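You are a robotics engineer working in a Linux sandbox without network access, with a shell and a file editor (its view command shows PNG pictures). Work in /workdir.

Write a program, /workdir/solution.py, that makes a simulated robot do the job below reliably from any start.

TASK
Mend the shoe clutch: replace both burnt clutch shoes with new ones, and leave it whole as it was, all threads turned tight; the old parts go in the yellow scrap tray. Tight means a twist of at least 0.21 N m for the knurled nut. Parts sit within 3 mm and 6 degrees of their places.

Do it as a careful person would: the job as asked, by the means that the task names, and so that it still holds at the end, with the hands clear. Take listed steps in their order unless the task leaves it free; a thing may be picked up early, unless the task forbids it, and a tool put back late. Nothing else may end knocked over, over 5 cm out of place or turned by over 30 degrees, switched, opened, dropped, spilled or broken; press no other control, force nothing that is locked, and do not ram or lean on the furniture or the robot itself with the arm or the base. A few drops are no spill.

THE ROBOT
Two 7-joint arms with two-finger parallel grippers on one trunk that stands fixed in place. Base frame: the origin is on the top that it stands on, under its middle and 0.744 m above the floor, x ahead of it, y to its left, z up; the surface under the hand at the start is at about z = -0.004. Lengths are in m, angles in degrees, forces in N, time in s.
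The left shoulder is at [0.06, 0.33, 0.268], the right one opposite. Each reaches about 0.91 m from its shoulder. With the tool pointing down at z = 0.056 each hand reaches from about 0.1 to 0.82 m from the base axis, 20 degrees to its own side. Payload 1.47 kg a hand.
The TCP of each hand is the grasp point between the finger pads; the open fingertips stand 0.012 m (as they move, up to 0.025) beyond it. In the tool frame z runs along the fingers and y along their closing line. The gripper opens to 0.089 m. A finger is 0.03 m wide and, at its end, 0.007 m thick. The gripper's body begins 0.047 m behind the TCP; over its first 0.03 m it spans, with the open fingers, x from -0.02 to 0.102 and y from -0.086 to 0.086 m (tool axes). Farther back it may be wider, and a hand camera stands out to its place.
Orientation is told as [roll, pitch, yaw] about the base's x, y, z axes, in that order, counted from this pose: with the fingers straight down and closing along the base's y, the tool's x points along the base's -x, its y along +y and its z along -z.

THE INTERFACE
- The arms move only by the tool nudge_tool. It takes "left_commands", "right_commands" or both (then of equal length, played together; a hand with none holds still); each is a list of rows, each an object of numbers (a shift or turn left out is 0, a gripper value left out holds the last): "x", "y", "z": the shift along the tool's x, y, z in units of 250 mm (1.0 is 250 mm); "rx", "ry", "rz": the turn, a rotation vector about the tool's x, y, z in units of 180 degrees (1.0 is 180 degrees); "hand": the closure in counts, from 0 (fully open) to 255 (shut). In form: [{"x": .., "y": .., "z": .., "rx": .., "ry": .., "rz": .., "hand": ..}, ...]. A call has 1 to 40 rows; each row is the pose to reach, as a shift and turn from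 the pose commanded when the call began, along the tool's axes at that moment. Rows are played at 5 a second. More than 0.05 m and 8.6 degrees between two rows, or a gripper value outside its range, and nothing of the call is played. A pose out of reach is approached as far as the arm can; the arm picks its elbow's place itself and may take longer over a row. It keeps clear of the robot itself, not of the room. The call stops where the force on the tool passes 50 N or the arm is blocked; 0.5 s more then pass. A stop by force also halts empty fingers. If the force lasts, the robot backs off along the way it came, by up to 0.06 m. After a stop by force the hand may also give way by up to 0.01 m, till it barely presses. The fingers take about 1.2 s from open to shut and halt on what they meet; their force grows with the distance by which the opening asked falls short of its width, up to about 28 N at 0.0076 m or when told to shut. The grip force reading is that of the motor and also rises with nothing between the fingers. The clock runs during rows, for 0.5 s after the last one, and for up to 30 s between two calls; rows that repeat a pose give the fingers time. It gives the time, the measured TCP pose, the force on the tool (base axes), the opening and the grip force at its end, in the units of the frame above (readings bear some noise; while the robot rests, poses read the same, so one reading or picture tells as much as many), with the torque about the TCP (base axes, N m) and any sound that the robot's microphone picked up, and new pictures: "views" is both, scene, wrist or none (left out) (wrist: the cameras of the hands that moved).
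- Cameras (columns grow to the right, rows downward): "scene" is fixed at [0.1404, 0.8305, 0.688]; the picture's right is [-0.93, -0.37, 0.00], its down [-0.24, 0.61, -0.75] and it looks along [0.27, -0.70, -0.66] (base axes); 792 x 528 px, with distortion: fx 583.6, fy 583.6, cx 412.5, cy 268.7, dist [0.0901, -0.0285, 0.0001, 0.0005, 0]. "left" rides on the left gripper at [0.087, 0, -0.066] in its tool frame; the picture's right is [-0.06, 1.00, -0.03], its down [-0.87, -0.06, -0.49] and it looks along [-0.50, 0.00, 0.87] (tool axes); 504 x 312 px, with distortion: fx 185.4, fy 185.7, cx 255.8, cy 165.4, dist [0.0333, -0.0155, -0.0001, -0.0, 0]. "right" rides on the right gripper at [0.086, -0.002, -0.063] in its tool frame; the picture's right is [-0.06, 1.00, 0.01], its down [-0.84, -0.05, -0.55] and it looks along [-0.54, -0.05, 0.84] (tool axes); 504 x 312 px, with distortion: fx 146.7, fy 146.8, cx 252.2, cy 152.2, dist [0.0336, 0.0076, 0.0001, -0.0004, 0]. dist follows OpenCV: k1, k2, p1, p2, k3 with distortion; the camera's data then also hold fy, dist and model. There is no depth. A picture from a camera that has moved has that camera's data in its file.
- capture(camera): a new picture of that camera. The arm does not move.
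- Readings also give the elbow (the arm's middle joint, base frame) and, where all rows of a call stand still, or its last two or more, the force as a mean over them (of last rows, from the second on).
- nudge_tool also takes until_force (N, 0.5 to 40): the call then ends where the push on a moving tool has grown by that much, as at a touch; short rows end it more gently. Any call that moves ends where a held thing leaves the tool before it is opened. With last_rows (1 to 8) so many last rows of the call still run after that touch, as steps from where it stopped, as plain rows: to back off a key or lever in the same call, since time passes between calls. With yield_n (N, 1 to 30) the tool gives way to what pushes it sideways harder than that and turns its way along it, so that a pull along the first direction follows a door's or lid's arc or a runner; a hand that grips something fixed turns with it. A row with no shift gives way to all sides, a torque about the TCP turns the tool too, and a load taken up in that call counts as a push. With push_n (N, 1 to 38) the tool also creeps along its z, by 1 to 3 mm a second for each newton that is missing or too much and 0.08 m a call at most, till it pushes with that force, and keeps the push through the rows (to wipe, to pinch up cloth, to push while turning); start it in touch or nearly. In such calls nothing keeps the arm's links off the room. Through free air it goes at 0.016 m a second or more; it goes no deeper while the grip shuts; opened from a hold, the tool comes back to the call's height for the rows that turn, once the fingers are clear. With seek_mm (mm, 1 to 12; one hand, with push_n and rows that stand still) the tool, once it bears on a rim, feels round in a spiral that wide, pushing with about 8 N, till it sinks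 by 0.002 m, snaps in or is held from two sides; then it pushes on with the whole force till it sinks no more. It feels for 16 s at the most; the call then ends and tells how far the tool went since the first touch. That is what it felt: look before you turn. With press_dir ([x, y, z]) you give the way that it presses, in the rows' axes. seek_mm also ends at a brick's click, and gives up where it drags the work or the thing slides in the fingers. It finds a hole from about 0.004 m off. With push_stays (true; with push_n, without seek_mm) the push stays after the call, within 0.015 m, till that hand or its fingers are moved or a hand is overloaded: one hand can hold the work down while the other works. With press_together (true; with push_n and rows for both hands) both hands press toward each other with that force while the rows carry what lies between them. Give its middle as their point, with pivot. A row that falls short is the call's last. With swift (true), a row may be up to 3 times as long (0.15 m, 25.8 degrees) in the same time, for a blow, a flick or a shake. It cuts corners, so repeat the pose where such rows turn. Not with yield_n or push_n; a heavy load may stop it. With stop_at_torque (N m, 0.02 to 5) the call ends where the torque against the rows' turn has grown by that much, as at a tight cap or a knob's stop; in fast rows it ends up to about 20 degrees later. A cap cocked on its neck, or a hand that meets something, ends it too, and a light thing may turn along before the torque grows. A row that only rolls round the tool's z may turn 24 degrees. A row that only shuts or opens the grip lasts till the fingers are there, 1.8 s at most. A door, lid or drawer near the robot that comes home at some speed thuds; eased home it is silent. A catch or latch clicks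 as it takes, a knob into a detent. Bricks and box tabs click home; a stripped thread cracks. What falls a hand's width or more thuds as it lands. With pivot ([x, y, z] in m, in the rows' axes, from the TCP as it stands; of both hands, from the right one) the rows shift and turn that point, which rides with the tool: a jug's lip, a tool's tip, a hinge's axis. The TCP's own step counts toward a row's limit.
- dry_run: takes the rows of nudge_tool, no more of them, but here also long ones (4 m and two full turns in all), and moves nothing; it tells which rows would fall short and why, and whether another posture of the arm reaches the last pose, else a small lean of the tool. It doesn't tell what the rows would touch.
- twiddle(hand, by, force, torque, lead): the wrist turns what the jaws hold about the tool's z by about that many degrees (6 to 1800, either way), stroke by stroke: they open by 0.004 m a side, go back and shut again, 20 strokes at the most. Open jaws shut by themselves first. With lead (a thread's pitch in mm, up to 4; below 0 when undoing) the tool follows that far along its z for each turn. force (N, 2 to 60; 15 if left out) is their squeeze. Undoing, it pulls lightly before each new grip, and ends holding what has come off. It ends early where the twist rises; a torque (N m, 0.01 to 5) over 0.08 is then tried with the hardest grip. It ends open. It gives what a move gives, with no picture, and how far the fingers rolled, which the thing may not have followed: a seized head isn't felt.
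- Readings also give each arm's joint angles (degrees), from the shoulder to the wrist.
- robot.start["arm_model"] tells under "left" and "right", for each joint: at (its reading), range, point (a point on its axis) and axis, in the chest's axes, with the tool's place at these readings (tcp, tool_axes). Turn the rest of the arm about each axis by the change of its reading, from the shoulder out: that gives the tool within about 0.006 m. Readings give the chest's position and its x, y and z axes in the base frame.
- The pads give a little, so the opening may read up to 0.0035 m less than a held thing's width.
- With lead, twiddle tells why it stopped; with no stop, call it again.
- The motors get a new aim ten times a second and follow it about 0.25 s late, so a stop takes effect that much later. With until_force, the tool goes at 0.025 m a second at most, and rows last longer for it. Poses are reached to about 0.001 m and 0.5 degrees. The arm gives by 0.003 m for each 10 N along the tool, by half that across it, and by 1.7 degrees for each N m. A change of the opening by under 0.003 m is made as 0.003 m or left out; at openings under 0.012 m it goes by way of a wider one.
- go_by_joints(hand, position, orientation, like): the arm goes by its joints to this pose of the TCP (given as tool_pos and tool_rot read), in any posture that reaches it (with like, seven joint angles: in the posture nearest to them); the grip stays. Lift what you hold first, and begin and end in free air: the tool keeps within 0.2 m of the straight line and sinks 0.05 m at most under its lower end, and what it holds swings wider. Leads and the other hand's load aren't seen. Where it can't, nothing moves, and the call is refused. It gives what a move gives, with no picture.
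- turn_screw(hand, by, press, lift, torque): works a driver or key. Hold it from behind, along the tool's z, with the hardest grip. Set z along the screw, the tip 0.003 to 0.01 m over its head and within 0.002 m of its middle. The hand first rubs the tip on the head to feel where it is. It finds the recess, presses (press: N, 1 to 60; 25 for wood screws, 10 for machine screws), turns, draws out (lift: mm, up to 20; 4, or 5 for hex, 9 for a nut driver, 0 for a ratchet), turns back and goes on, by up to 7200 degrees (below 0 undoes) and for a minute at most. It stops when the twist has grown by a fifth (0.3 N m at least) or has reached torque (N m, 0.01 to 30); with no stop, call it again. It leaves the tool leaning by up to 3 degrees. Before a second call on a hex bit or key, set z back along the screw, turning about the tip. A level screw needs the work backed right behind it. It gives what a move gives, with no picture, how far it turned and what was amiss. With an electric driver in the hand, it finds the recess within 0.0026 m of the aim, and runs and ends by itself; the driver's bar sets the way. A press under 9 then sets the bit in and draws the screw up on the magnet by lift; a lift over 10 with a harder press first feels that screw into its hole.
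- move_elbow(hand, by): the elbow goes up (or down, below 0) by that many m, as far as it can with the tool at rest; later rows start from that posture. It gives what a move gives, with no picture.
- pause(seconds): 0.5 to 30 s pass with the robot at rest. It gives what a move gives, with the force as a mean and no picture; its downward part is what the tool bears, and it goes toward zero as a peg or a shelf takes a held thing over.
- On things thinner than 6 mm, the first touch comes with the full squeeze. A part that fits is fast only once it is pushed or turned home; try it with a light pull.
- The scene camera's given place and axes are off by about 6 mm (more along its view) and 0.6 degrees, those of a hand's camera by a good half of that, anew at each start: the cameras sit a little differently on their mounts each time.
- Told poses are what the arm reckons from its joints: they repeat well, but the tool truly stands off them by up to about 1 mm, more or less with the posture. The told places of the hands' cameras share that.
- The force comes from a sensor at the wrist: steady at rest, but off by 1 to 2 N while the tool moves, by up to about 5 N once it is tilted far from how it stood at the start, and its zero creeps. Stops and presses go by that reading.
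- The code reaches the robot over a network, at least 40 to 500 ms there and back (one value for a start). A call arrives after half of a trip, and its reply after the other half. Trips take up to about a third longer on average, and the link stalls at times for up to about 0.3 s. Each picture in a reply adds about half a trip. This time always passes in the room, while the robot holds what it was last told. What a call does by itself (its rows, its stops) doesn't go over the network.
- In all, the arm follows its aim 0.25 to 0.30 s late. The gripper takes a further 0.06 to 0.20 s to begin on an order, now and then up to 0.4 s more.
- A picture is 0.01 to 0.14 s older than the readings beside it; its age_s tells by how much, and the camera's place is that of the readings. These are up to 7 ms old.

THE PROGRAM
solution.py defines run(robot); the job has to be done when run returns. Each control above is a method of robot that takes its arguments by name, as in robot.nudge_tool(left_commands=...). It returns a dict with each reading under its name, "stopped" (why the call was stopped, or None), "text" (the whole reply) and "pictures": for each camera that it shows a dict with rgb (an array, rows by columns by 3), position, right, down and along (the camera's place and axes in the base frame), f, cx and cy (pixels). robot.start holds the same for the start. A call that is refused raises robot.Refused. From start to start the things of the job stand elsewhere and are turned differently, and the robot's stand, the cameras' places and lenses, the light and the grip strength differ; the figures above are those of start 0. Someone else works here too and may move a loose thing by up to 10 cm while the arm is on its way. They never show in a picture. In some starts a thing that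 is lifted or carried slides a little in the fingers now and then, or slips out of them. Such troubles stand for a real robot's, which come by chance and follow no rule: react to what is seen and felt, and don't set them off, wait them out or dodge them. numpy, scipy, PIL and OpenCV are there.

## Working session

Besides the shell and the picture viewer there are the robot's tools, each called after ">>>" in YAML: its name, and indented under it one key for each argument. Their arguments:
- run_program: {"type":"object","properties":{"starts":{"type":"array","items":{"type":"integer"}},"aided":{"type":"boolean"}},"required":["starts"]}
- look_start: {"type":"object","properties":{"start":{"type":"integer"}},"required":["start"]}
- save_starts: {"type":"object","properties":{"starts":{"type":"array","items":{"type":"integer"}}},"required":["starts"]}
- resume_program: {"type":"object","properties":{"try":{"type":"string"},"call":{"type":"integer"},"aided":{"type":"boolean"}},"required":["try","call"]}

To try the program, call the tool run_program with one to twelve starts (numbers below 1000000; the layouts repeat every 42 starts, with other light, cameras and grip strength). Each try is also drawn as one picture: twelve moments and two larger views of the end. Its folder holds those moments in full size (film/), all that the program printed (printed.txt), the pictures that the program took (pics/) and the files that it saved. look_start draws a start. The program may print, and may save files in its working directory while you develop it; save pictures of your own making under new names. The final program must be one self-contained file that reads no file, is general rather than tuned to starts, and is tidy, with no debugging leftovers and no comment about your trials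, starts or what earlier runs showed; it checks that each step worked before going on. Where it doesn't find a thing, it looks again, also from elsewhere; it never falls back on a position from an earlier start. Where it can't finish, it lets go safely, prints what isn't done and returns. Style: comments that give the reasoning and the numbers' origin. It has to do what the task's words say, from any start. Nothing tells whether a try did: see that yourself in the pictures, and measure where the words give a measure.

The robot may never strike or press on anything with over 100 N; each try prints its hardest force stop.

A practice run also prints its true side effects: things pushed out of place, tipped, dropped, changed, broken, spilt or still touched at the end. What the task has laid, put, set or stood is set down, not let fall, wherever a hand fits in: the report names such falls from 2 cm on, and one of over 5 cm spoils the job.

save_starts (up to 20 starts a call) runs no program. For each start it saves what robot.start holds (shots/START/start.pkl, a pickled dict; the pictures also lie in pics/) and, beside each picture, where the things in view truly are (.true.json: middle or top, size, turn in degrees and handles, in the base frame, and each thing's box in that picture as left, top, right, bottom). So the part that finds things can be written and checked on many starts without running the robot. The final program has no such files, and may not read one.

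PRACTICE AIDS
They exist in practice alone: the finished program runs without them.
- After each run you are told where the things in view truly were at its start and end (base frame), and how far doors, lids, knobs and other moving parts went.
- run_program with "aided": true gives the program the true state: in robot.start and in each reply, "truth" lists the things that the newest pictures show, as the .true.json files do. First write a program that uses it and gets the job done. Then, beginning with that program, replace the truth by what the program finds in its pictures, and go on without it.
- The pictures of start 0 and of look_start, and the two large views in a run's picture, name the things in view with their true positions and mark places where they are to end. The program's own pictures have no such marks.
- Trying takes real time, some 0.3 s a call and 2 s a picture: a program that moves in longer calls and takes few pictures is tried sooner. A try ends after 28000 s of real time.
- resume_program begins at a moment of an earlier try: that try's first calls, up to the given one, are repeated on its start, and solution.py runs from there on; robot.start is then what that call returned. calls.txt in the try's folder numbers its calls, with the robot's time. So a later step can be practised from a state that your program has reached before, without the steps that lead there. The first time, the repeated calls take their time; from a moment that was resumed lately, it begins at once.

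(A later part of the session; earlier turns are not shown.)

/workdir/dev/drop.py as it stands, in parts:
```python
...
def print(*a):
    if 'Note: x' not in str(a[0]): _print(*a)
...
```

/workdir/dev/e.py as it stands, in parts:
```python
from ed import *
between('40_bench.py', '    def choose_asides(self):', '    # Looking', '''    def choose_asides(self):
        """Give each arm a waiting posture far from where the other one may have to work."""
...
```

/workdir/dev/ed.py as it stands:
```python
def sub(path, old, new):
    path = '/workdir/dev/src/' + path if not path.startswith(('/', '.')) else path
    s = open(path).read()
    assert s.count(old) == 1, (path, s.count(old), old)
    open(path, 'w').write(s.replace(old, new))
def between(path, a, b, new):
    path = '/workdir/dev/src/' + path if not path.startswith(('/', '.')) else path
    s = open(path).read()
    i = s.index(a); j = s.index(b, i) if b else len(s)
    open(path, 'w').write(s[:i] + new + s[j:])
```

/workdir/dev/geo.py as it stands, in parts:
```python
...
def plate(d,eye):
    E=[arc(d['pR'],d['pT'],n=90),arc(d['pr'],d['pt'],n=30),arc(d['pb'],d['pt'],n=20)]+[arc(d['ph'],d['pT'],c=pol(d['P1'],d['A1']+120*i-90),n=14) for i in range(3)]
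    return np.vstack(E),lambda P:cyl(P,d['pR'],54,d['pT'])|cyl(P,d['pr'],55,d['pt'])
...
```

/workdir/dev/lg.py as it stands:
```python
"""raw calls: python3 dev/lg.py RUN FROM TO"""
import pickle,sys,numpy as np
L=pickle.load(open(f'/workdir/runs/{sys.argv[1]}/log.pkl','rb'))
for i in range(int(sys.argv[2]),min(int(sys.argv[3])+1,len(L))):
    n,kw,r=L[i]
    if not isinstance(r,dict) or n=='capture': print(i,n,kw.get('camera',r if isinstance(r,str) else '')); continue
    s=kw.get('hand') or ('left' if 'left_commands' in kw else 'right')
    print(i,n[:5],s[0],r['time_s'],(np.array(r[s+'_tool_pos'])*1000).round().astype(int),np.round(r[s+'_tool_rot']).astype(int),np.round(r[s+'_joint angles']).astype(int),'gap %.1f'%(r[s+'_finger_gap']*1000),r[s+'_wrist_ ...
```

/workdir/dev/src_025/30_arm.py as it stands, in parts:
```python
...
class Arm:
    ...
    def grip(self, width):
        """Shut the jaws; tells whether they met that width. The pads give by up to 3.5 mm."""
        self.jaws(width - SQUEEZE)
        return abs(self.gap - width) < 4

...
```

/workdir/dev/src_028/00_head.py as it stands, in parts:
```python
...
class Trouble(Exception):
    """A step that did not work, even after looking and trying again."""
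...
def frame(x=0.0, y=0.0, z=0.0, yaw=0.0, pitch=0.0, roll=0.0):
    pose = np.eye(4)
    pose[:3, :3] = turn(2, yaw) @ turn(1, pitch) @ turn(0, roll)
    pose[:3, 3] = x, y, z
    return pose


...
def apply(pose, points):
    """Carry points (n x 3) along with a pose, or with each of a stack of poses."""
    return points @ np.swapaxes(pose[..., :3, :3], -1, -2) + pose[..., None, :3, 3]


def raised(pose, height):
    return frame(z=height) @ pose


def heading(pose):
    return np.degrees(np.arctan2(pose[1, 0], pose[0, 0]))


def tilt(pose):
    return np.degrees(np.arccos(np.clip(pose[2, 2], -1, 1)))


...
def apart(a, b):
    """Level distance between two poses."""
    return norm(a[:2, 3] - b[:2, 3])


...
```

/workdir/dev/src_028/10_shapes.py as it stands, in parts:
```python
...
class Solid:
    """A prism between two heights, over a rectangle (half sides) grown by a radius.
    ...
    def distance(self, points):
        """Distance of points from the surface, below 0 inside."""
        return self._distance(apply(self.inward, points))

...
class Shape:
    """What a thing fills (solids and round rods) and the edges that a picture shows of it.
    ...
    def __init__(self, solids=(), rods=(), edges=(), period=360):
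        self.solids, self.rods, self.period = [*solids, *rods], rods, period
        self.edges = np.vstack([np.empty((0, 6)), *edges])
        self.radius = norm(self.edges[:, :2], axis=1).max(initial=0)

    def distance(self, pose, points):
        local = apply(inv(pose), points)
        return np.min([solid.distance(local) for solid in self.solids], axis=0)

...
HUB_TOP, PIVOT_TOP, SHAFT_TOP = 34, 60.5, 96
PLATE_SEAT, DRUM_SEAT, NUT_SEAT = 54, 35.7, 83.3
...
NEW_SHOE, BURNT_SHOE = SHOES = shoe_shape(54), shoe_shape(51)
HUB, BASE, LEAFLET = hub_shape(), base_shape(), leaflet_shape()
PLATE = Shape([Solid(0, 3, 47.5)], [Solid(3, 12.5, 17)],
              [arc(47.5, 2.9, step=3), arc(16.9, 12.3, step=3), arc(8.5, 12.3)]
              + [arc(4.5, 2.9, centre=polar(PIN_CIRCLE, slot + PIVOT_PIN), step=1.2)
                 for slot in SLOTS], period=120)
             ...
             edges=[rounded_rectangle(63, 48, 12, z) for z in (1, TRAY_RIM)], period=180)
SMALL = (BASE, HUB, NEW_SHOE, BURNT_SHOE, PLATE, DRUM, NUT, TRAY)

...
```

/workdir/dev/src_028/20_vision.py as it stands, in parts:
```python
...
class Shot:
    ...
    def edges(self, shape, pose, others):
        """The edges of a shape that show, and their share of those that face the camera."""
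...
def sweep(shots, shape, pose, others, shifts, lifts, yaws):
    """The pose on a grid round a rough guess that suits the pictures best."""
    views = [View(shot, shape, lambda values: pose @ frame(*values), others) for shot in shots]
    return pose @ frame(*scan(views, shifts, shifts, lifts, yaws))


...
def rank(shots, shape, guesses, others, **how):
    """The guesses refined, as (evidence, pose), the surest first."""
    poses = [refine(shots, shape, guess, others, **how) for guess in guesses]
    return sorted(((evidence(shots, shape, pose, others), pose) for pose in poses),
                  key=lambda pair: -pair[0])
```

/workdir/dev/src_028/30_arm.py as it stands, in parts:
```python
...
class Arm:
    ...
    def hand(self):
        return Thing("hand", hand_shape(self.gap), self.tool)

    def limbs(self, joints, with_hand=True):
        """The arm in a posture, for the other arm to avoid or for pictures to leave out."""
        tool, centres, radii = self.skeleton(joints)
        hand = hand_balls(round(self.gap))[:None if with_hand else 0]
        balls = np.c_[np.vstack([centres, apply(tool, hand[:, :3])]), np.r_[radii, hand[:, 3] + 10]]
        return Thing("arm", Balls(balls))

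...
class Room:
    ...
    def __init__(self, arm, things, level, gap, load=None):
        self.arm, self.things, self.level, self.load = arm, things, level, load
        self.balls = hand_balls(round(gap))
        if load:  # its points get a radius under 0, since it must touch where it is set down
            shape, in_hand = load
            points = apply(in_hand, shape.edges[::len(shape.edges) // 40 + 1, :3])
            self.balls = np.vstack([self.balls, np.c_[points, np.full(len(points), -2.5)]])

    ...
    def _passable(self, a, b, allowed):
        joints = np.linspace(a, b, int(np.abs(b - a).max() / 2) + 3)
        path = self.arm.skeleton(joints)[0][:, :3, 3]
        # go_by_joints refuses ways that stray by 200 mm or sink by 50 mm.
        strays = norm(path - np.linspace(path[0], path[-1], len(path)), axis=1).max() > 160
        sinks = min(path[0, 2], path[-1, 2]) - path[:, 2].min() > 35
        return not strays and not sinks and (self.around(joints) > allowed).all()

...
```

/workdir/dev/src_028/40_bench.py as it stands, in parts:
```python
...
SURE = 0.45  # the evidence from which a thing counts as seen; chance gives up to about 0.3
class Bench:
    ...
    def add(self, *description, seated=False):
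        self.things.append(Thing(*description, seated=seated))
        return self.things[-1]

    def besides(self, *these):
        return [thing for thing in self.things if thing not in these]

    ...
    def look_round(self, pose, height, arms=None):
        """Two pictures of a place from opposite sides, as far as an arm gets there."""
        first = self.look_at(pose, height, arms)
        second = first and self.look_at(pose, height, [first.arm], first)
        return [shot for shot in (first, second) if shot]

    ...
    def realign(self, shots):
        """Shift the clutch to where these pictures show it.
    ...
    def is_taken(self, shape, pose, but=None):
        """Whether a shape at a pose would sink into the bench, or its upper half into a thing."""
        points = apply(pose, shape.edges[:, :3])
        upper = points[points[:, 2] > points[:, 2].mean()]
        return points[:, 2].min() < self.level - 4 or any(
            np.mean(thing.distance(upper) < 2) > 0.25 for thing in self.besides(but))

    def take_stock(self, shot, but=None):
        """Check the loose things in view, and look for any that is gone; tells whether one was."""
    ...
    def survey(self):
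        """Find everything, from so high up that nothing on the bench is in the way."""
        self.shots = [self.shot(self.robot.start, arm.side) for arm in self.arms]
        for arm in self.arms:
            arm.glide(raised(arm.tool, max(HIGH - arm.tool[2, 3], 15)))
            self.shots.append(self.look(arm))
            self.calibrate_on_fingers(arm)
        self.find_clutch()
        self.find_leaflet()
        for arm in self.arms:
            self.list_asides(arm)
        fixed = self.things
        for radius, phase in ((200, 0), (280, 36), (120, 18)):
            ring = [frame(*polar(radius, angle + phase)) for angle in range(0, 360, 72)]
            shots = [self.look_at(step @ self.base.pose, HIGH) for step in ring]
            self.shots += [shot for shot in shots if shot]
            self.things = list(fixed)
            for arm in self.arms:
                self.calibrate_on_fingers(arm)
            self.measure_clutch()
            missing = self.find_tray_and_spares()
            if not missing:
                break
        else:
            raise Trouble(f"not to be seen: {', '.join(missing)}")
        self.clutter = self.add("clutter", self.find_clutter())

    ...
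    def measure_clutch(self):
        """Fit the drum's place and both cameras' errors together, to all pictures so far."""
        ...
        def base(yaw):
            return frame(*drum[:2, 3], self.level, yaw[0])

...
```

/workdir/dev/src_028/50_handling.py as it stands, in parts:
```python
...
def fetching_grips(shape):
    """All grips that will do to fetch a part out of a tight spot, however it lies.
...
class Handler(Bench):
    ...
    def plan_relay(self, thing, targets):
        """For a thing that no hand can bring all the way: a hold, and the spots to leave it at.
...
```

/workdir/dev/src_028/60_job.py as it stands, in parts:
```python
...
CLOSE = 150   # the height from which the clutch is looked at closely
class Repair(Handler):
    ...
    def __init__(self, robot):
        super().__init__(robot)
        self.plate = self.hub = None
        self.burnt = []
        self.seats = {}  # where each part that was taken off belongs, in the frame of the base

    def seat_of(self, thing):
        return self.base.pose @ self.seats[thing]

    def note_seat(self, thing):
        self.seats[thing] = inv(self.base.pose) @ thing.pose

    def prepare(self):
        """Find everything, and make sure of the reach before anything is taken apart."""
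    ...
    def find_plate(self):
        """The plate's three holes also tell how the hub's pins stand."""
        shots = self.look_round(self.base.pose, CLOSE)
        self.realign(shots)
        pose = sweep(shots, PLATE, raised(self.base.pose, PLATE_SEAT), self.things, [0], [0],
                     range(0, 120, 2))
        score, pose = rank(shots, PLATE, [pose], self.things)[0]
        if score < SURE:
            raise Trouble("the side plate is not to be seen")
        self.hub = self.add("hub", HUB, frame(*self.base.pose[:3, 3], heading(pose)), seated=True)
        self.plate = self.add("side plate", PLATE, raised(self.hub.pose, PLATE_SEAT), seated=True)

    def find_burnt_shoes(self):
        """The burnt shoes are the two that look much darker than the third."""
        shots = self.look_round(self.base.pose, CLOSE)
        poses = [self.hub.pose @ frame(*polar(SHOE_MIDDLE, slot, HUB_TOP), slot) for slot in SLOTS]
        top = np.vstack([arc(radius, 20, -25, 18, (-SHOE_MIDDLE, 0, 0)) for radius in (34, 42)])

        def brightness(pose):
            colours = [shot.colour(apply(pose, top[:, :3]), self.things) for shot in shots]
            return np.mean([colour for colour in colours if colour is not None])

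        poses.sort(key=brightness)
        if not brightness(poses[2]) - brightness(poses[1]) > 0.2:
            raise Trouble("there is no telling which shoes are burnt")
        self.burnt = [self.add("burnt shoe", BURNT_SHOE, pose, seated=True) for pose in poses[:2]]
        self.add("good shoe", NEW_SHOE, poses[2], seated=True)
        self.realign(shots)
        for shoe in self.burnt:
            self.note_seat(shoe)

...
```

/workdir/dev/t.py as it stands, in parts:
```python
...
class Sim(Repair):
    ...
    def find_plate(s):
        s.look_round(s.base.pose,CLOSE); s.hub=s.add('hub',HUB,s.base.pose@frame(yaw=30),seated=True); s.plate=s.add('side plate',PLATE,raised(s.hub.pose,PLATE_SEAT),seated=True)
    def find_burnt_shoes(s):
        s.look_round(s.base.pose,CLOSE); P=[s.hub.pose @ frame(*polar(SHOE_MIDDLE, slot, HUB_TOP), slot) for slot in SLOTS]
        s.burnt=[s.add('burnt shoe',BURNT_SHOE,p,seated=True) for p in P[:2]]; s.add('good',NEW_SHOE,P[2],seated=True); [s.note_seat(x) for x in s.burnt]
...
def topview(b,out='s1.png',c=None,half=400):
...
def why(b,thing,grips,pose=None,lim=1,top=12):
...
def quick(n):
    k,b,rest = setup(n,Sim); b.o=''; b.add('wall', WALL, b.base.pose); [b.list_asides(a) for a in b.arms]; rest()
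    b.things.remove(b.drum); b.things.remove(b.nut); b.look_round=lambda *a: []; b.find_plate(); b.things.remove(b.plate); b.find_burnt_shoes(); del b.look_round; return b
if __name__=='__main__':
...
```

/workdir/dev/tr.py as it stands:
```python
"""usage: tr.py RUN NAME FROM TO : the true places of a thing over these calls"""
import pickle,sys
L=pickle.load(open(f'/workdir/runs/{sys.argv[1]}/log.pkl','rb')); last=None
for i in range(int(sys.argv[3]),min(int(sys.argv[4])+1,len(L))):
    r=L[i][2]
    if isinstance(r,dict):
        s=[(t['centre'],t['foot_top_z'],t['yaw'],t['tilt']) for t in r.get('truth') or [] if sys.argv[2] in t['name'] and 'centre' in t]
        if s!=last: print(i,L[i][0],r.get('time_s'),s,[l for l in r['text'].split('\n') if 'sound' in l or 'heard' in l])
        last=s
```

```bash
cd /workdir; cd dev; python3 - <<'E'
from ed import *
sub('30_arm.py', "            points = apply(in_hand, shape.edges[::len(shape.edges) // 40 + 1, :3])\n", "            points = apply(in_hand, shape.points)\n")
sub('30_arm.py', "int(np.abs(b - a).max() / 2) + 3)", "int(np.abs(b - a).max() / (1 if self.load else 2)) + 3)")
sub('10_shapes.py', """        self.radius = norm(self.edges[:, :2], axis=1).max(initial=0)
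""", """        self.radius = norm(self.edges[:, :2], axis=1).max(initial=0)
        # One edge point in each 10 mm cube: not even the shaft can pass between them.
        self.points = self.edges[np.unique(self.edges[:, :3] // 10, True, axis=0)[1], :3]
""")
E
cd ..; python3 dev/odd.py '028_start8' '028_start11' '028_start22' '028_start33' '028_start10' '028_start38' '028_start39' '028_start6'| cut -c1-170; python3 dev/odd.py 028_start19 028_start30 | grep -v "in hand drum" | cut -c1-170 | head -40
```

```text
== 028_start10
   [104] t=252.5 REFUSED go_by_joints it found no way there; nothing moved
   [106] t=256.2 REFUSED go_by_joints it found no way there; nothing moved
   [108] t=257.6 REFUSED go_by_joints it found no way there; nothing moved
   [110] t=258.8 REFUSED go_by_joints it found no way there; nothing moved
   [112] t=260.2 REFUSED go_by_joints it found no way there; nothing moved
   [209] t=469.4 track tray True [-0.32 4.15 0. -0.01] ev 0.82 | true-est [-2.34 -0.42 0.69] yaw -0.3 tilt 0
   [223] t=499.5 nudge_tool stopped in row 13 (right hand): the held thing left the tool; the commanded pose is now the measured one
   [326] t=729.3 nudge_tool the right tool went since the first touch: [-0.0004, -0.0014, -0.0057] | stopped in row 3 (right hand): it sank and bears again, or is held fr
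   [326] t=729.3 play right 3 [0. 0. 0. 0. 0. 0.] None {'push_n': 8, 'seek_mm': 3} -> z 114.70 gap 29.60 F [0.4 0.3 1.4] T 0.03 j7 120.60 STOP
   [425] t=960.0 cpu 48 s
== 028_start11
   [143] t=344.9 nudge_tool stopped in row 9 (left hand): the held thing left the tool; the commanded pose is now the measured one
   [187] t=456.6 cpu 45 s
== 028_start22
   [115] t=261.1 nudge_tool stopped in row 10 (left hand): the held thing left the tool; the commanded pose is now the measured one
   [211] t=462.8 play left 3 [0. 0. 0. 0. 0. 0.] 72 {} -> z 16.50 gap 77.10 F [-8.1 5.5 17.1] T 0.12 j7 -63.40
   [212] t=463.9 play left 2 [0.02 1.45 0.04 0. -0. -0.] None {} -> z 16.50 gap 77.10 F [-7.9 3.6 16.1] T 0.08 j7 -63.40
   [217] t=471.1 in hand new shoe [0.57 -0.04 2.43 0.52 0.61 0.35] ev 0.81 gap 77.10 | true-est [-0.71 -0.18 -2.27] yaw -0.9 tilt 2
   [251] t=542.4 go_by_joints stopped (left hand): the held thing left the tool; the commanded pose is now the measured one
   [270] t=577.3 in hand side plate [1.63 0.22 1.18 -0.14 -0.63 0.23] ev 0.78 gap 33.90 | true-est [-0.29 0.16 -0.06] yaw 0.0 tilt 1
   [401] t=862.2 cpu 42 s
== 028_start33
   [107] t=261.7 nudge_tool right hand out of reach, approached as far as the arm can: row 2 (row 2: the arm would meet the other arm; short by 0.005 m and 0.0 degrees)
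   [126] t=304.7 go_by_joints stopped (right hand): the held thing left the tool; the commanded pose is now the measured one
   [144] t=350.7 go_by_joints stops so far: 1, the hardest at 72 N | stopped (left hand): the force on the tool passed its limit at 72 N (the readings are from after the 
   [145] t=352.1 nudge_tool stops so far: 1, the hardest at 72 N
   [146] t=353.9 nudge_tool stops so far: 1, the hardest at 72 N
   [147] t=357.2 nudge_tool stops so far: 1, the hardest at 72 N
   [148] t=358.8 nudge_tool stops so far: 1, the hardest at 72 N
   [148] t=358.8 cpu 27 s
== 028_start38
   [158] t=341.6 lower burnt shoe True [0.59 0.19 -2.28 0.13 -0.05 0.14] | true-est [-1.6 0.08 2.83] yaw 0.2 tilt 0
   [173] t=370.6 lower burnt shoe True [1.29 0.28 -1.92 -0.02 0.04 0.1] | true-est [-1.72 0.17 2.6] yaw -0.2 tilt 1
   [183] t=388.3 nudge_tool stopped in row 13 (left hand): the held thing left the tool; the commanded pose is now the measured one
   [376] t=817.1 cpu 47 s
== 028_start39
   [257] t=556.2 in hand nut [0. 0. 0. 0. 0. -0.] ev 0.36 gap 29.20 | true-est [0.22 0.15 0.12] yaw -0.4 tilt 0
   [345] t=758.8 cpu 37 s
== 028_start6
   [344] t=774.5 cpu 48 s
== 028_start8
   [92] t=222.1 track tray True [-2.8 0.61 0. 0.4] ev 0.57 | true-est [-0.16 -4.29 0.59] yaw 0.3 tilt 0
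   [107] t=258.8 go_by_joints stopped (right hand): the held thing left the tool; the commanded pose is now the measured one
   [123] t=299.4 go_by_joints stopped (left hand): the held thing left the tool; the commanded pose is now the measured one
   [151] t=359.7 realign right [-1.6 1.13 0.39] 0.08 -> [256.57 200.37 -3.57]
   [222] t=512.3 in hand new shoe [0.16 -0.11 2.44 0.12 0.51 -0.02] ev 0.76 gap 77.20 | true-est [1.21 -0.6 -1.29] yaw -0.1 tilt 1
   [232] t=538.0 cpu 45 s
== 028_start19
   [102] t=221.5 in hand nut [0. 0. 0. 0. 0. 0.] ev 0.38 gap 30.10 | true-est [-0.06 0.11 -0.48] yaw 0.1 tilt 0
   [185] t=376.6 nudge_tool stopped in row 16 (left hand): the held thing left the tool; the commanded pose is now the measured one
   [195] t=393.0 track drum True [4.79 0.15 0. 2.38] ev 0.90 | true-est [0.39 0.31 0.04] yaw 0.5 tilt 0
   [207] t=440.6 REFUSED go_by_joints it found no way there; nothing moved
   [208] t=440.6 REFUSED go_by_joints it found no way there; nothing moved
   [210] t=442.7 REFUSED go_by_joints it found no way there; nothing moved
   [213] t=449.5 in hand burnt shoe [0. 0. 0. 0. 0. 0.] ev 0.11 gap 77.30 | true-est [0.48 1.49 -2.71] yaw -0.0 tilt 50
   [231] t=498.6 track drum True [1.65 4.05 0. -0.83] ev 0.81 | true-est [-0.35 0.32 0.04] yaw 0.3 tilt 0
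   [299] t=640.1 play left 2 [-1.58 1.94 5.47 -0.6 -0.5 -0.2] None {} -> z 172.70 gap 31.10 F [3.1 3.7 16.3] T -0.04 j7 -54.60
   [301] t=641.6 play left 2 [-0.02 -0.24 0. 0. 0. 0.06] None {} -> z 172.50 gap 31.10 F [3.1 2.8 15.3] T -0.01 j7 -54.40
   [309] t=657.4 nudge_tool the left tool went since the first touch: [0.0032, 0.0029, -0.0193] | stopped in row 3 (left hand): it sank and bears again, or is held from t
   [309] t=657.4 play left 3 [0. 0. 0. 0. 0. 0.] None {'push_n': 8, 'seek_mm': 3} -> z 149.30 gap 30.80 F [-0.3 0.1 -4.] T -0.01 j7 -54.80 STOP
   [314] t=673.1 nudge_tool the left tool went since the first touch: [-0.0022, -0.0043, -0.0162] | stopped in row 3 (left hand): it sank and bears again, or is held from
   [314] t=673.1 play left 3 [0. 0. 0. 0. 0. 0.] None {'push_n': 8, 'seek_mm': 3} -> z 123.20 gap 30.80 F [-0.6 0.8 -1.8] T 0.01 j7 -53.80 STOP
   [315] t=674.4 lower drum False [0.37 -3.03 27.95 0.37 0.21 -0.14] | true-est [-1.1 29.02 -21.8] yaw 11.4 tilt 91
   [324] t=703.2 nudge_tool the left tool went since the first touch: [-0.0011, 0.0016, -0.0001]
   [324] t=703.2 play left 3 [0. 0. 0. 0. 0. 0.] None {'push_n': 8, 'seek_mm': 3} -> z 123.30 gap 30.80 F [2. -1.6 1.5] T -0.03 j7 -53.20
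   [326] t=721.7 nudge_tool the left tool went since the first touch: [0.0015, -0.0005, -0.0006]
   [326] t=721.7 play left 3 [0. 0. 0. 0. 0. 0.] None {'push_n': 8, 'seek_mm': 3} -> z 122.60 gap 30.80 F [-1.3 2.4 5.1] T 0.01 j7 -52.60
   [328] t=740.0 nudge_tool the left tool went since the first touch: [-0.0015, 0.0009, -0.0001]
   [328] t=740.0 play left 3 [0. 0. 0. 0. 0. 0.] None {'push_n': 8, 'seek_mm': 3} -> z 122.50 gap 30.40 F [2.5 -2.4 3.3] T -0.04 j7 -52.40
   [330] t=758.4 nudge_tool the left tool went since the first touch: [0.0009, 0.0001, -0.0007]
   [330] t=758.4 play left 3 [0. 0. 0. 0. 0. 0.] None {'push_n': 8, 'seek_mm': 3} -> z 122.10 gap 30.40 F [0.7 2.9 5.8] T -0.07 j7 -51.50
   [331] t=759.8 lower drum False [-0.24 4.08 26.98 0.73 0.02 1.62] | true-est [-1.64 28.26 -19.8] yaw 8.8 tilt 92
   [340] t=788.7 nudge_tool the left tool went since the first touch: [0.0006, -0.0026, -0.0003]
   [340] t=788.7 play left 3 [0. 0. 0. 0. 0. 0.] None {'push_n': 8, 'seek_mm': 3} -> z 121.70 gap 30.40 F [1.7 0. 3.4] T -0.04 j7 -52.10
   [342] t=807.3 nudge_tool the left tool went since the first touch: [0.0011, 0.0008, -0.0002]
   [342] t=807.3 play left 3 [0. 0. 0. 0. 0. 0.] None {'push_n': 8, 'seek_mm': 3} -> z 121.70 gap 30.40 F [-2.9 1.6 5.1] T 0.05 j7 -53.20
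   [344] t=825.6 nudge_tool the left tool went since the first touch: [0.0009, -0.0023, -0.0005]
   [344] t=825.6 play left 3 [0. 0. 0. 0. 0. 0.] None {'push_n': 8, 'seek_mm': 3} -> z 121.40 gap 30.40 F [2. 3.4 2.5] T -0.10 j7 -51.00
   [346] t=844.2 nudge_tool the left tool went since the first touch: [-0.0003, 0.0034, 0.0001]
   [346] t=844.2 play left 3 [0. 0. 0. 0. 0. 0.] None {'push_n': 8, 'seek_mm': 3} -> z 121.20 gap 30.40 F [0.5 -2.5 3.8] T -0.01 j7 -53.30
   [347] t=845.4 lower drum False [-0.29 -0.19 26.11 -0.07 0.12 0.45] | true-est [-1.44 30.37 -18.9] yaw 14.8 tilt 90
   [354] t=856.7 lower drum True [0.52 0.17 4.11 0.19 -0.05 0.1] | true-est [12.03 18.5 -6.2] yaw -0.1 tilt 7
   [378] t=902.4 play left 2 [3.58 -3.61 5.81 0.7 0.8 0.16] None {} -> z 176.80 gap 31.10 F [4.1 -2.5 11.5] T 0.03 j7 125.90
   [380] t=903.8 play left 2 [1.27 -2.45 5.57 0.7 0.3 -0.19] None {} -> z 172.80 gap 31.10 F [3.7 -3.7 15.] T 0.07 j7 126.20
   [382] t=905.2 play left 2 [0.13 0.11 0. -0. 0. 0.08] None {} -> z 172.60 gap 31.10 F [3.3 -3.6 14.9] T 0.05 j7 126.10
   [390] t=926.3 nudge_tool the left tool went since the first touch: [0.0008, -0.0042, -0.0294] | stopped in row 3 (left hand): it sank and bears again, or is held from 
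   [390] t=926.3 play left 3 [0. 0. 0. 0. 0. 0.] None {'push_n': 8, 'seek_mm': 3} -> z 138.20 gap 30.80 F [-0.1 -0.2 -2.] T 0.01 j7 125.20 STOP
```

```bash
cd /workdir; for a in "8 105 107" "8 121 123" "22 249 251" "33 124 126" "33 139 144" "10 102 114"; do set -- $a; echo "-- $1"; python3 dev/lg.py 028_start$1 $2 $3; done; python3 dev/tr.py 028_start33 drum 126 148 | cut -c1-150
```

```text
-- 8
105 nudge r 252.9 [257 200  92] [  0   0 -30] [ 66  27   4 104  -3  49 -78] gap 30.8 [0.0, -0.3, 0.5] [0.04, 0.02, -0.01] 23.6
106 nudge r 256.9 [257 200 168] [  0   0 -30] [ 65  21   5  99  -2  60 -78] gap 30.8 [-0.2, 0.0, -4.2] [-0.01, -0.02, 0.0] 24.1
107 go_by r 258.8 [198 131 126] [ -4  -5 -45] [ 75  14  -1 116  -3  56 -59] gap 22.0 [-1.8, -0.5, -1.7] [0.03, -0.17, 0.03] 0.1
-- 8
121 nudge l 295.4 [208 129  95] [-24  -6 132] [ 69 -19   0 160 -24  56  37] gap 32.0 [-0.5, 0.4, -0.5] [-0.13, 0.08, -0.05] 28.0
122 nudge l 297.1 [202 124 113] [-24  -6 132] [ 70 -22   1 159 -22  60  36] gap 32.0 [-0.1, 0.4, -5.1] [-0.09, 0.03, -0.02] 27.3
123 go_by l 299.4 [300 163 152] [-11  -2 161] [ 51 -25 -10 153 -16  59  33] gap 21.6 [-1.4, -1.0, -0.4] [0.06, -0.12, -0.05] 0.0
-- 22
249 nudge l 539.6 [558 319  84] [  0   0 165] [  1  17   1 121   0  42 -14] gap 32.8 [0.0, -0.4, -2.2] [0.05, -0.01, 0.0] 24.7
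250 go_by r 540.7 [ 369 -413  400] [  0   0 165] [-13 -28  -1 115   0  93   0] gap 88.7 [-1.1, 0.1, -0.2] [-0.02, -0.16, -0.01] 0.1
251 go_by l 542.4 [448 389 120] [  6  -2 164] [ -8  -2  -3 138   7  49 -31] gap 23.5 [0.4, 0.0, -0.1] [-0.01, 0.05, 0.02] 0.1
-- 33
124 nudge r 301.5 [194 276 163] [   0    0 -155] [76 32  2 83 -2 64 53] gap 30.9 [-0.1, -0.3, -4.5] [0.02, -0.01, 0.0] 24.8
125 go_by l 303.1 [-279  669  400] [  0   0 -45] [-116    2  -19   86    1   92   -1] gap 88.7 [0.0, 0.5, 0.1] [-0.08, 0.02, 0.0] 0.0
126 go_by r 304.7 [194 186 130] [  10   -3 -154] [76 25  2 99 -6 66 54] gap 22.1 [0.3, -0.6, -1.8] [0.0, 0.01, -0.01] 0.2
-- 33
139 nudge l 341.2 [136 182  93] [ 34   8 -41] [  84  -23    2  165  -18   69 -126] gap 44.5 [0.5, 0.1, 0.4] [-0.04, 0.08, 0.05] 0.0
140 nudge l 343.6 [146 191  73] [ 34   8 -41] [  82  -21    1  168  -21   64 -125] gap 44.5 [0.7, -0.2, 0.5] [-0.02, 0.11, 0.07] 0.0
141 nudge l 345.6 [146 191  73] [ 34   8 -41] [  82  -21    1  168  -21   64 -125] gap 32.0 [0.9, 0.0, 1.3] [0.15, -0.03, 0.02] 25.6
142 nudge l 347.5 [136 181  94] [ 34   8 -41] [  84  -23    2  165  -18   69 -126] gap 32.0 [0.7, 0.6, -4.4] [-0.16, 0.14, 0.04] 25.9
143 go_by r 348.8 [ 369 -413  401] [  0   0 165] [-14 -28  -1 115   0  93   0] gap 43.9 [0.2, -0.2, -0.4] [0.01, 0.03, 0.0] 0.1
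144 go_by l 350.7 [203 194 114] [ 20   7 -16] [  54  -30    2  164  -12   66 -136] gap 31.3 [-1.5, -5.8, -5.1] [-0.39, 0.05, 0.18] 24.0
-- 10
102 nudge r 250.8 [265 316 123] [  0   0 -18] [ 55  52  31  62 -26  72 -79] gap 29.6 [0.3, 0.1, -0.2] [-0.03, 0.03, 0.02] 25.9
103 nudge r 252.5 [265 316 144] [  0   0 -18] [ 56  52  31  60 -25  74 -79] gap 29.6 [0.2, -0.1, -0.7] [0.01, 0.02, 0.01] 25.6
104 go_by_joints it found no way there; nothing moved
105 go_by l 256.2 [445 404 410] [  -1    0 -169] [-12 -14   1 102   0  93   0] gap 88.8 [-0.4, 0.1, 0.3] [-0.03, -0.05, -0.01] 0.1
106 go_by_joints it found no way there; nothing moved
107 go_by l 257.6 [403 375 404] [  -6   -1 -173] [ -4 -22   0 110  -5  94   3] gap 88.8 [-0.3, 0.4, 0.8] [-0.07, -0.04, 0.0] 0.1
108 go_by_joints it found no way there; nothing moved
109 go_by l 258.8 [403 375 415] [  -6   -1 -173] [ -4 -22   0 108  -5  96   2] gap 88.8 [-0.5, 0.7, 0.6] [-0.1, -0.07, -0.01] 0.0
110 go_by_joints it found no way there; nothing moved
111 go_by l 260.2 [389 312 407] [ -2  -1 176] [  5 -26   0 112  -2  95   0] gap 88.8 [-0.6, 0.4, 0.8] [-0.06, -0.09, 0.0] 0.1
112 go_by_joints it found no way there; nothing moved
113 go_by l 262.5 [446 227 400] [  0   0 165] [ 15 -14   0 103   0  91   0] gap 88.8 [-0.2, 0.6, 0.3] [-0.09, -0.02, 0.0] 0.1
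114 go_by r 264.2 [329 268 209] [ 11  -9 -14] [ 55  30  17  85 -19  56 -89] gap 29.6 [-0.1, 0.5, 0.3] [-0.09, 0.02, 0.0] 26.1
126 go_by_joints 304.7 [([0.156, 0.209, 0.043], [-0.016, 0.102], -41.0, 34)] []
141 nudge_tool 345.6 [([0.156, 0.208, 0.043], [-0.016, 0.102], -41.0, 34)] []
142 nudge_tool 347.5 [([0.147, 0.199, 0.063], [0.005, 0.122], -42.0, 34)] []
143 go_by_joints 348.8 [([0.147, 0.199, 0.063], [0.004, 0.122], -42.0, 34)] []
144 go_by_joints 350.7 [([0.199, 0.208, 0.078], [0.038, 0.117], -3.0, 17)] []
145 nudge_tool 352.1 [([0.2, 0.208, 0.078], [0.037, 0.12], -3.0, 19)] []
146 nudge_tool 353.9 [([0.201, 0.205, 0.057], [0.007, 0.107], -6.0, 25)] []
```

View /workdir/runs/028_start33/film.png

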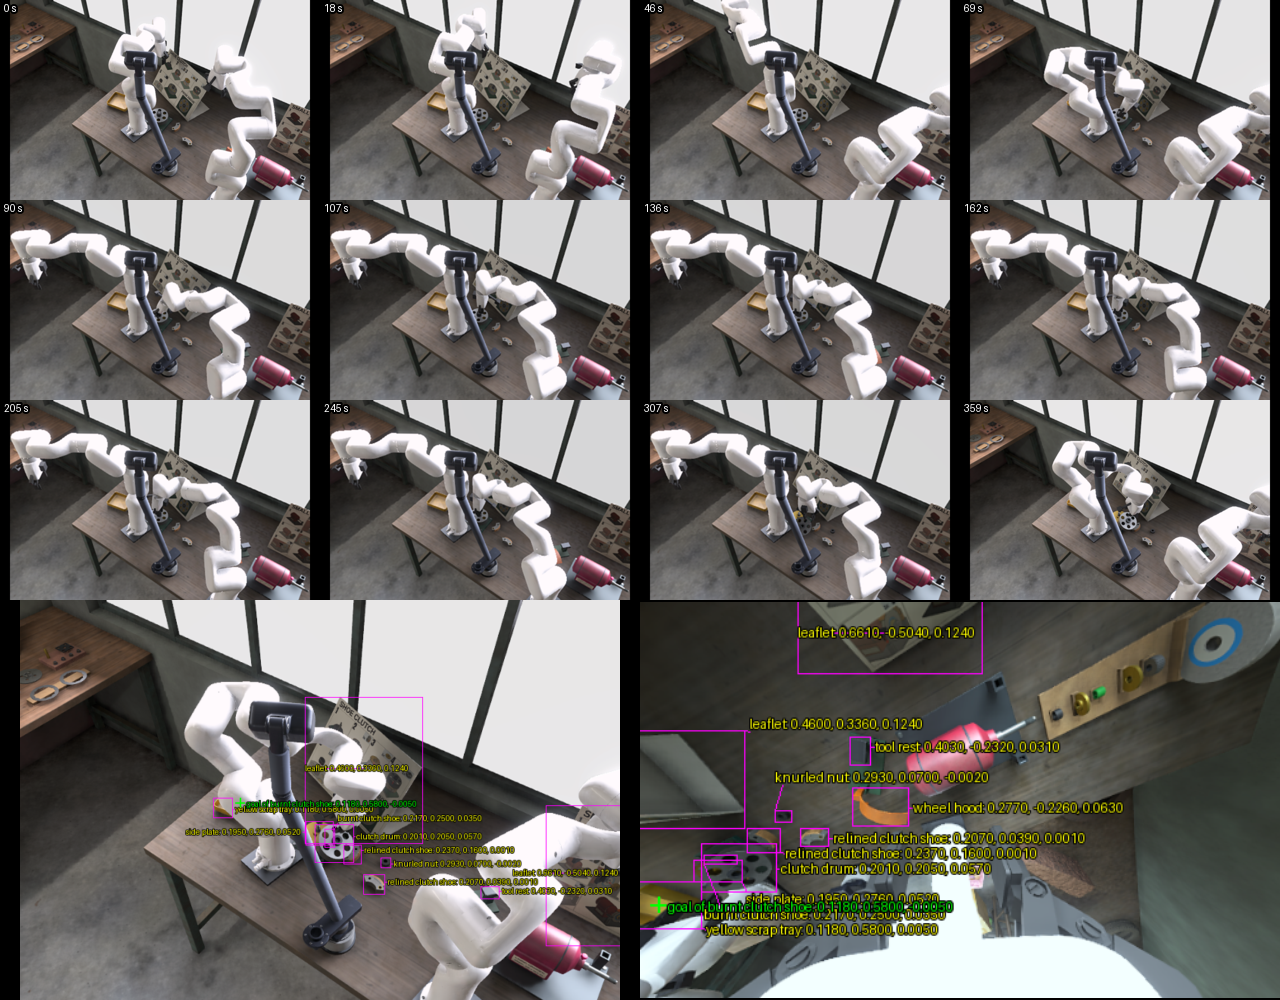

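```bash
cd /workdir/dev; python3 - <<'E'
from ed import *
sub('60_job.py', """        self.plate = self.hub = None
""", """        self.plate = self.hub = self.old_shoes = None
""")
sub('60_job.py', """        self.measure_clutch()
        self.note_seat(self.nut)
""", """        self.measure_clutch()
        self.note_seat(self.nut)
        # What the drum hides takes up room all the same; how it is turned will show later.
        self.hub = self.add("hub", HUB, self.base.pose, seated=True)
        self.old_shoes = self.add("shoes", SHOE_RING, self.base.pose, seated=True)
        self.plate = self.add("side plate", PLATE, raised(self.base.pose, PLATE_SEAT), seated=True)
""")
between('60_job.py', "        self.realign(shots)\n        pose = sweep(shots, PLATE", "    def find_burnt_shoes", """        others = self.besides(self.plate, self.hub)
        pose = sweep(shots, PLATE, self.plate.pose, others, [0], [0], range(0, 120, 2))
        score, pose = rank(shots, PLATE, [pose], others)[0]
        if score < SURE:
            raise Trouble("the side plate is not to be seen")
        self.hub.pose = frame(*self.base.pose[:3, 3], heading(pose))
        self.plate.pose = raised(self.hub.pose, PLATE_SEAT)
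        self.realign(shots)

""")
sub('60_job.py', """        shots = self.look_round(self.base.pose, CLOSE)
        poses = [self.hub""", """        shots = self.look_round(self.base.pose, CLOSE)
        self.things.remove(self.old_shoes)
        poses = [self.hub""")
sub('10_shapes.py', """HUB, BASE, LEAFLET = hub_shape""", """SHOE_RING = Shape([Solid(HUB_TOP, PLATE_SEAT, 54, bore=26)])
HUB, BASE, LEAFLET = hub_shape""")
sub('10_shapes.py', "SMALL = (BASE, HUB, NEW_SHOE, BURNT_SHOE, PLATE", "SMALL = (BASE, HUB, *SHOES, SHOE_RING, PLATE")
sub('40_bench.py', """        upper = points[points[:, 2] > points[:, 2].mean()]
        return points[:, 2].min() < self.level - 4 or any(
            np.mean(thing.distance(upper) < 2) > 0.25 for thing in self.besides(but))
""", """        upper = points[points[:, 2] > points[:, 2].mean()]
        gaps = np.array([thing.distance(upper) for thing in self.besides(but)])
        sunk = np.percentile(gaps, [15, 50], axis=1).T < [-2, 2]  # a part deeply, or the most of it
        return points[:, 2].min() < self.level - 4 or sunk.any()
""")
sub('30_arm.py', "np.r_[radii, hand[:, 3] + 10]]", "np.r_[radii, hand[:, 3] + 25]]")
sub('./t.py', "s.hub=s.add('hub',HUB,s.base.pose@frame(yaw=30),seated=True); s.plate=s.add('side plate',PLATE,raised(s.hub.pose,PLATE_SEAT),seated=True)", "s.hub.pose=s.base.pose@frame(yaw=30); s.plate.pose=raised(s.hub.pose,PLATE_SEAT)")
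sub('./t.py', "s.look_round(s.base.pose,CLOSE); P=", "s.look_round(s.base.pose,CLOSE); s.things.remove(s.old_shoes); P=")
sub('./t.py', "b.things.remove(b.drum); b.things.remove(b.nut); b.look_round=lambda *a: [];", "b.look_round=lambda *a: []; b.prepare(); b.things.remove(b.drum); b.things.remove(b.nut);")
E
cat > a15.py <<'E'
from t import *
b=quick(8); L=b.level
for s in b.burnt: b.things.remove(s)
sh=min(b.spares,key=lambda s:apart(s.pose,frame(167,235))); o=[s for s in b.spares if s is not sh][0]
seats=[b.seat_of(x) for x in b.burnt]; seats.sort(key=lambda p:apart(p,frame(249,166))); o.pose=seats[0]; o.seated=True
for extra in ([],[(b.plate,59,115)],[(b.drum,301,468)],[(b.nut,384,249)]):
    for t,x,y in extra: t.pose=frame(x,y,L); t.seated=False; b.things.append(t)
    try: h,_=b.plan_relay(sh,seats[1:]); print(h.arm.side,h.cost,h.grip.width,tilt(h.grip.tool))
    except Trouble as e: print(e)
why(b,sh,fetching_grips(NEW_SHOE),lim=6,top=6); topview(b,half=250)
E
OMP_NUM_THREADS=1 python3 a15.py; ./n.sh 028_start8 0 232 | grep "track new shoe" | tail -8
```

```text
right 357.66592049278097 33 180.0
right 357.66592049278097 33 180.0
right 357.66592049278097 33 180.0
right 357.66592049278097 33 180.0
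r 166 {'base': 3, 'good': 1} [  39.   51.   50.   96.  -46.   56. -158.]
r 178 {'base': 3, 'good': 1} [ 39.  51.  50.  96. -46.  56.  22.]
r 69 {'base': 1} [  39.   41.   48.  110.  -52.   46. -100.]
r 83 {'base': 1} [ 39.  41.  48. 110. -52.  46.  80.]
r 71 {'base': 0} [  38.   50.   50.   97.  -36.   59. -116.]
r 81 {'base': 0} [ 38.  50.  50.  97. -36.  59.  64.]
[158] t=373.5 track new shoe False [-0. 0. -0. 0.] ev 0.00 | true-est [2.14 -1.28 -0.27] yaw 0.3 tilt 0
[172] t=406.2 track new shoe True [0.73 0.31 0. 0.12] ev 0.92 | true-est [-0. 0.57 -0.03] yaw 0.3 tilt 0
[172] t=406.2 track new shoe True [2.05 -0.67 0. 0.07] ev 0.86 | true-est [0.71 0.34 -0.27] yaw 0.2 tilt 0
[188] t=435.9 track new shoe False [-0. 0. 0. 0.] ev 0.00 | true-est [-0. 0.57 -0.03] yaw 0.3 tilt 0
[188] t=435.9 track new shoe False [0. -0. 0. -0.] ev 0.00 | true-est [0.71 0.34 -0.27] yaw 0.2 tilt 0
[214] t=495.9 track new shoe True [-0.75 -0.23 -0. -0.] ev 0.85 | true-est [0.35 -0.13 -0.03] yaw 0.3 tilt 0
[214] t=495.9 track new shoe True [-0.55 0.74 -0. -0.46] ev 0.58 | true-est [0.82 -0.58 -0.27] yaw 0.6 tilt 0
[229] t=529.1 track new shoe True [-0.76 0.01 0. -0.24] ev 0.87 | true-est [0.81 -0.66 -0.74] yaw 0.2 tilt 0
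```

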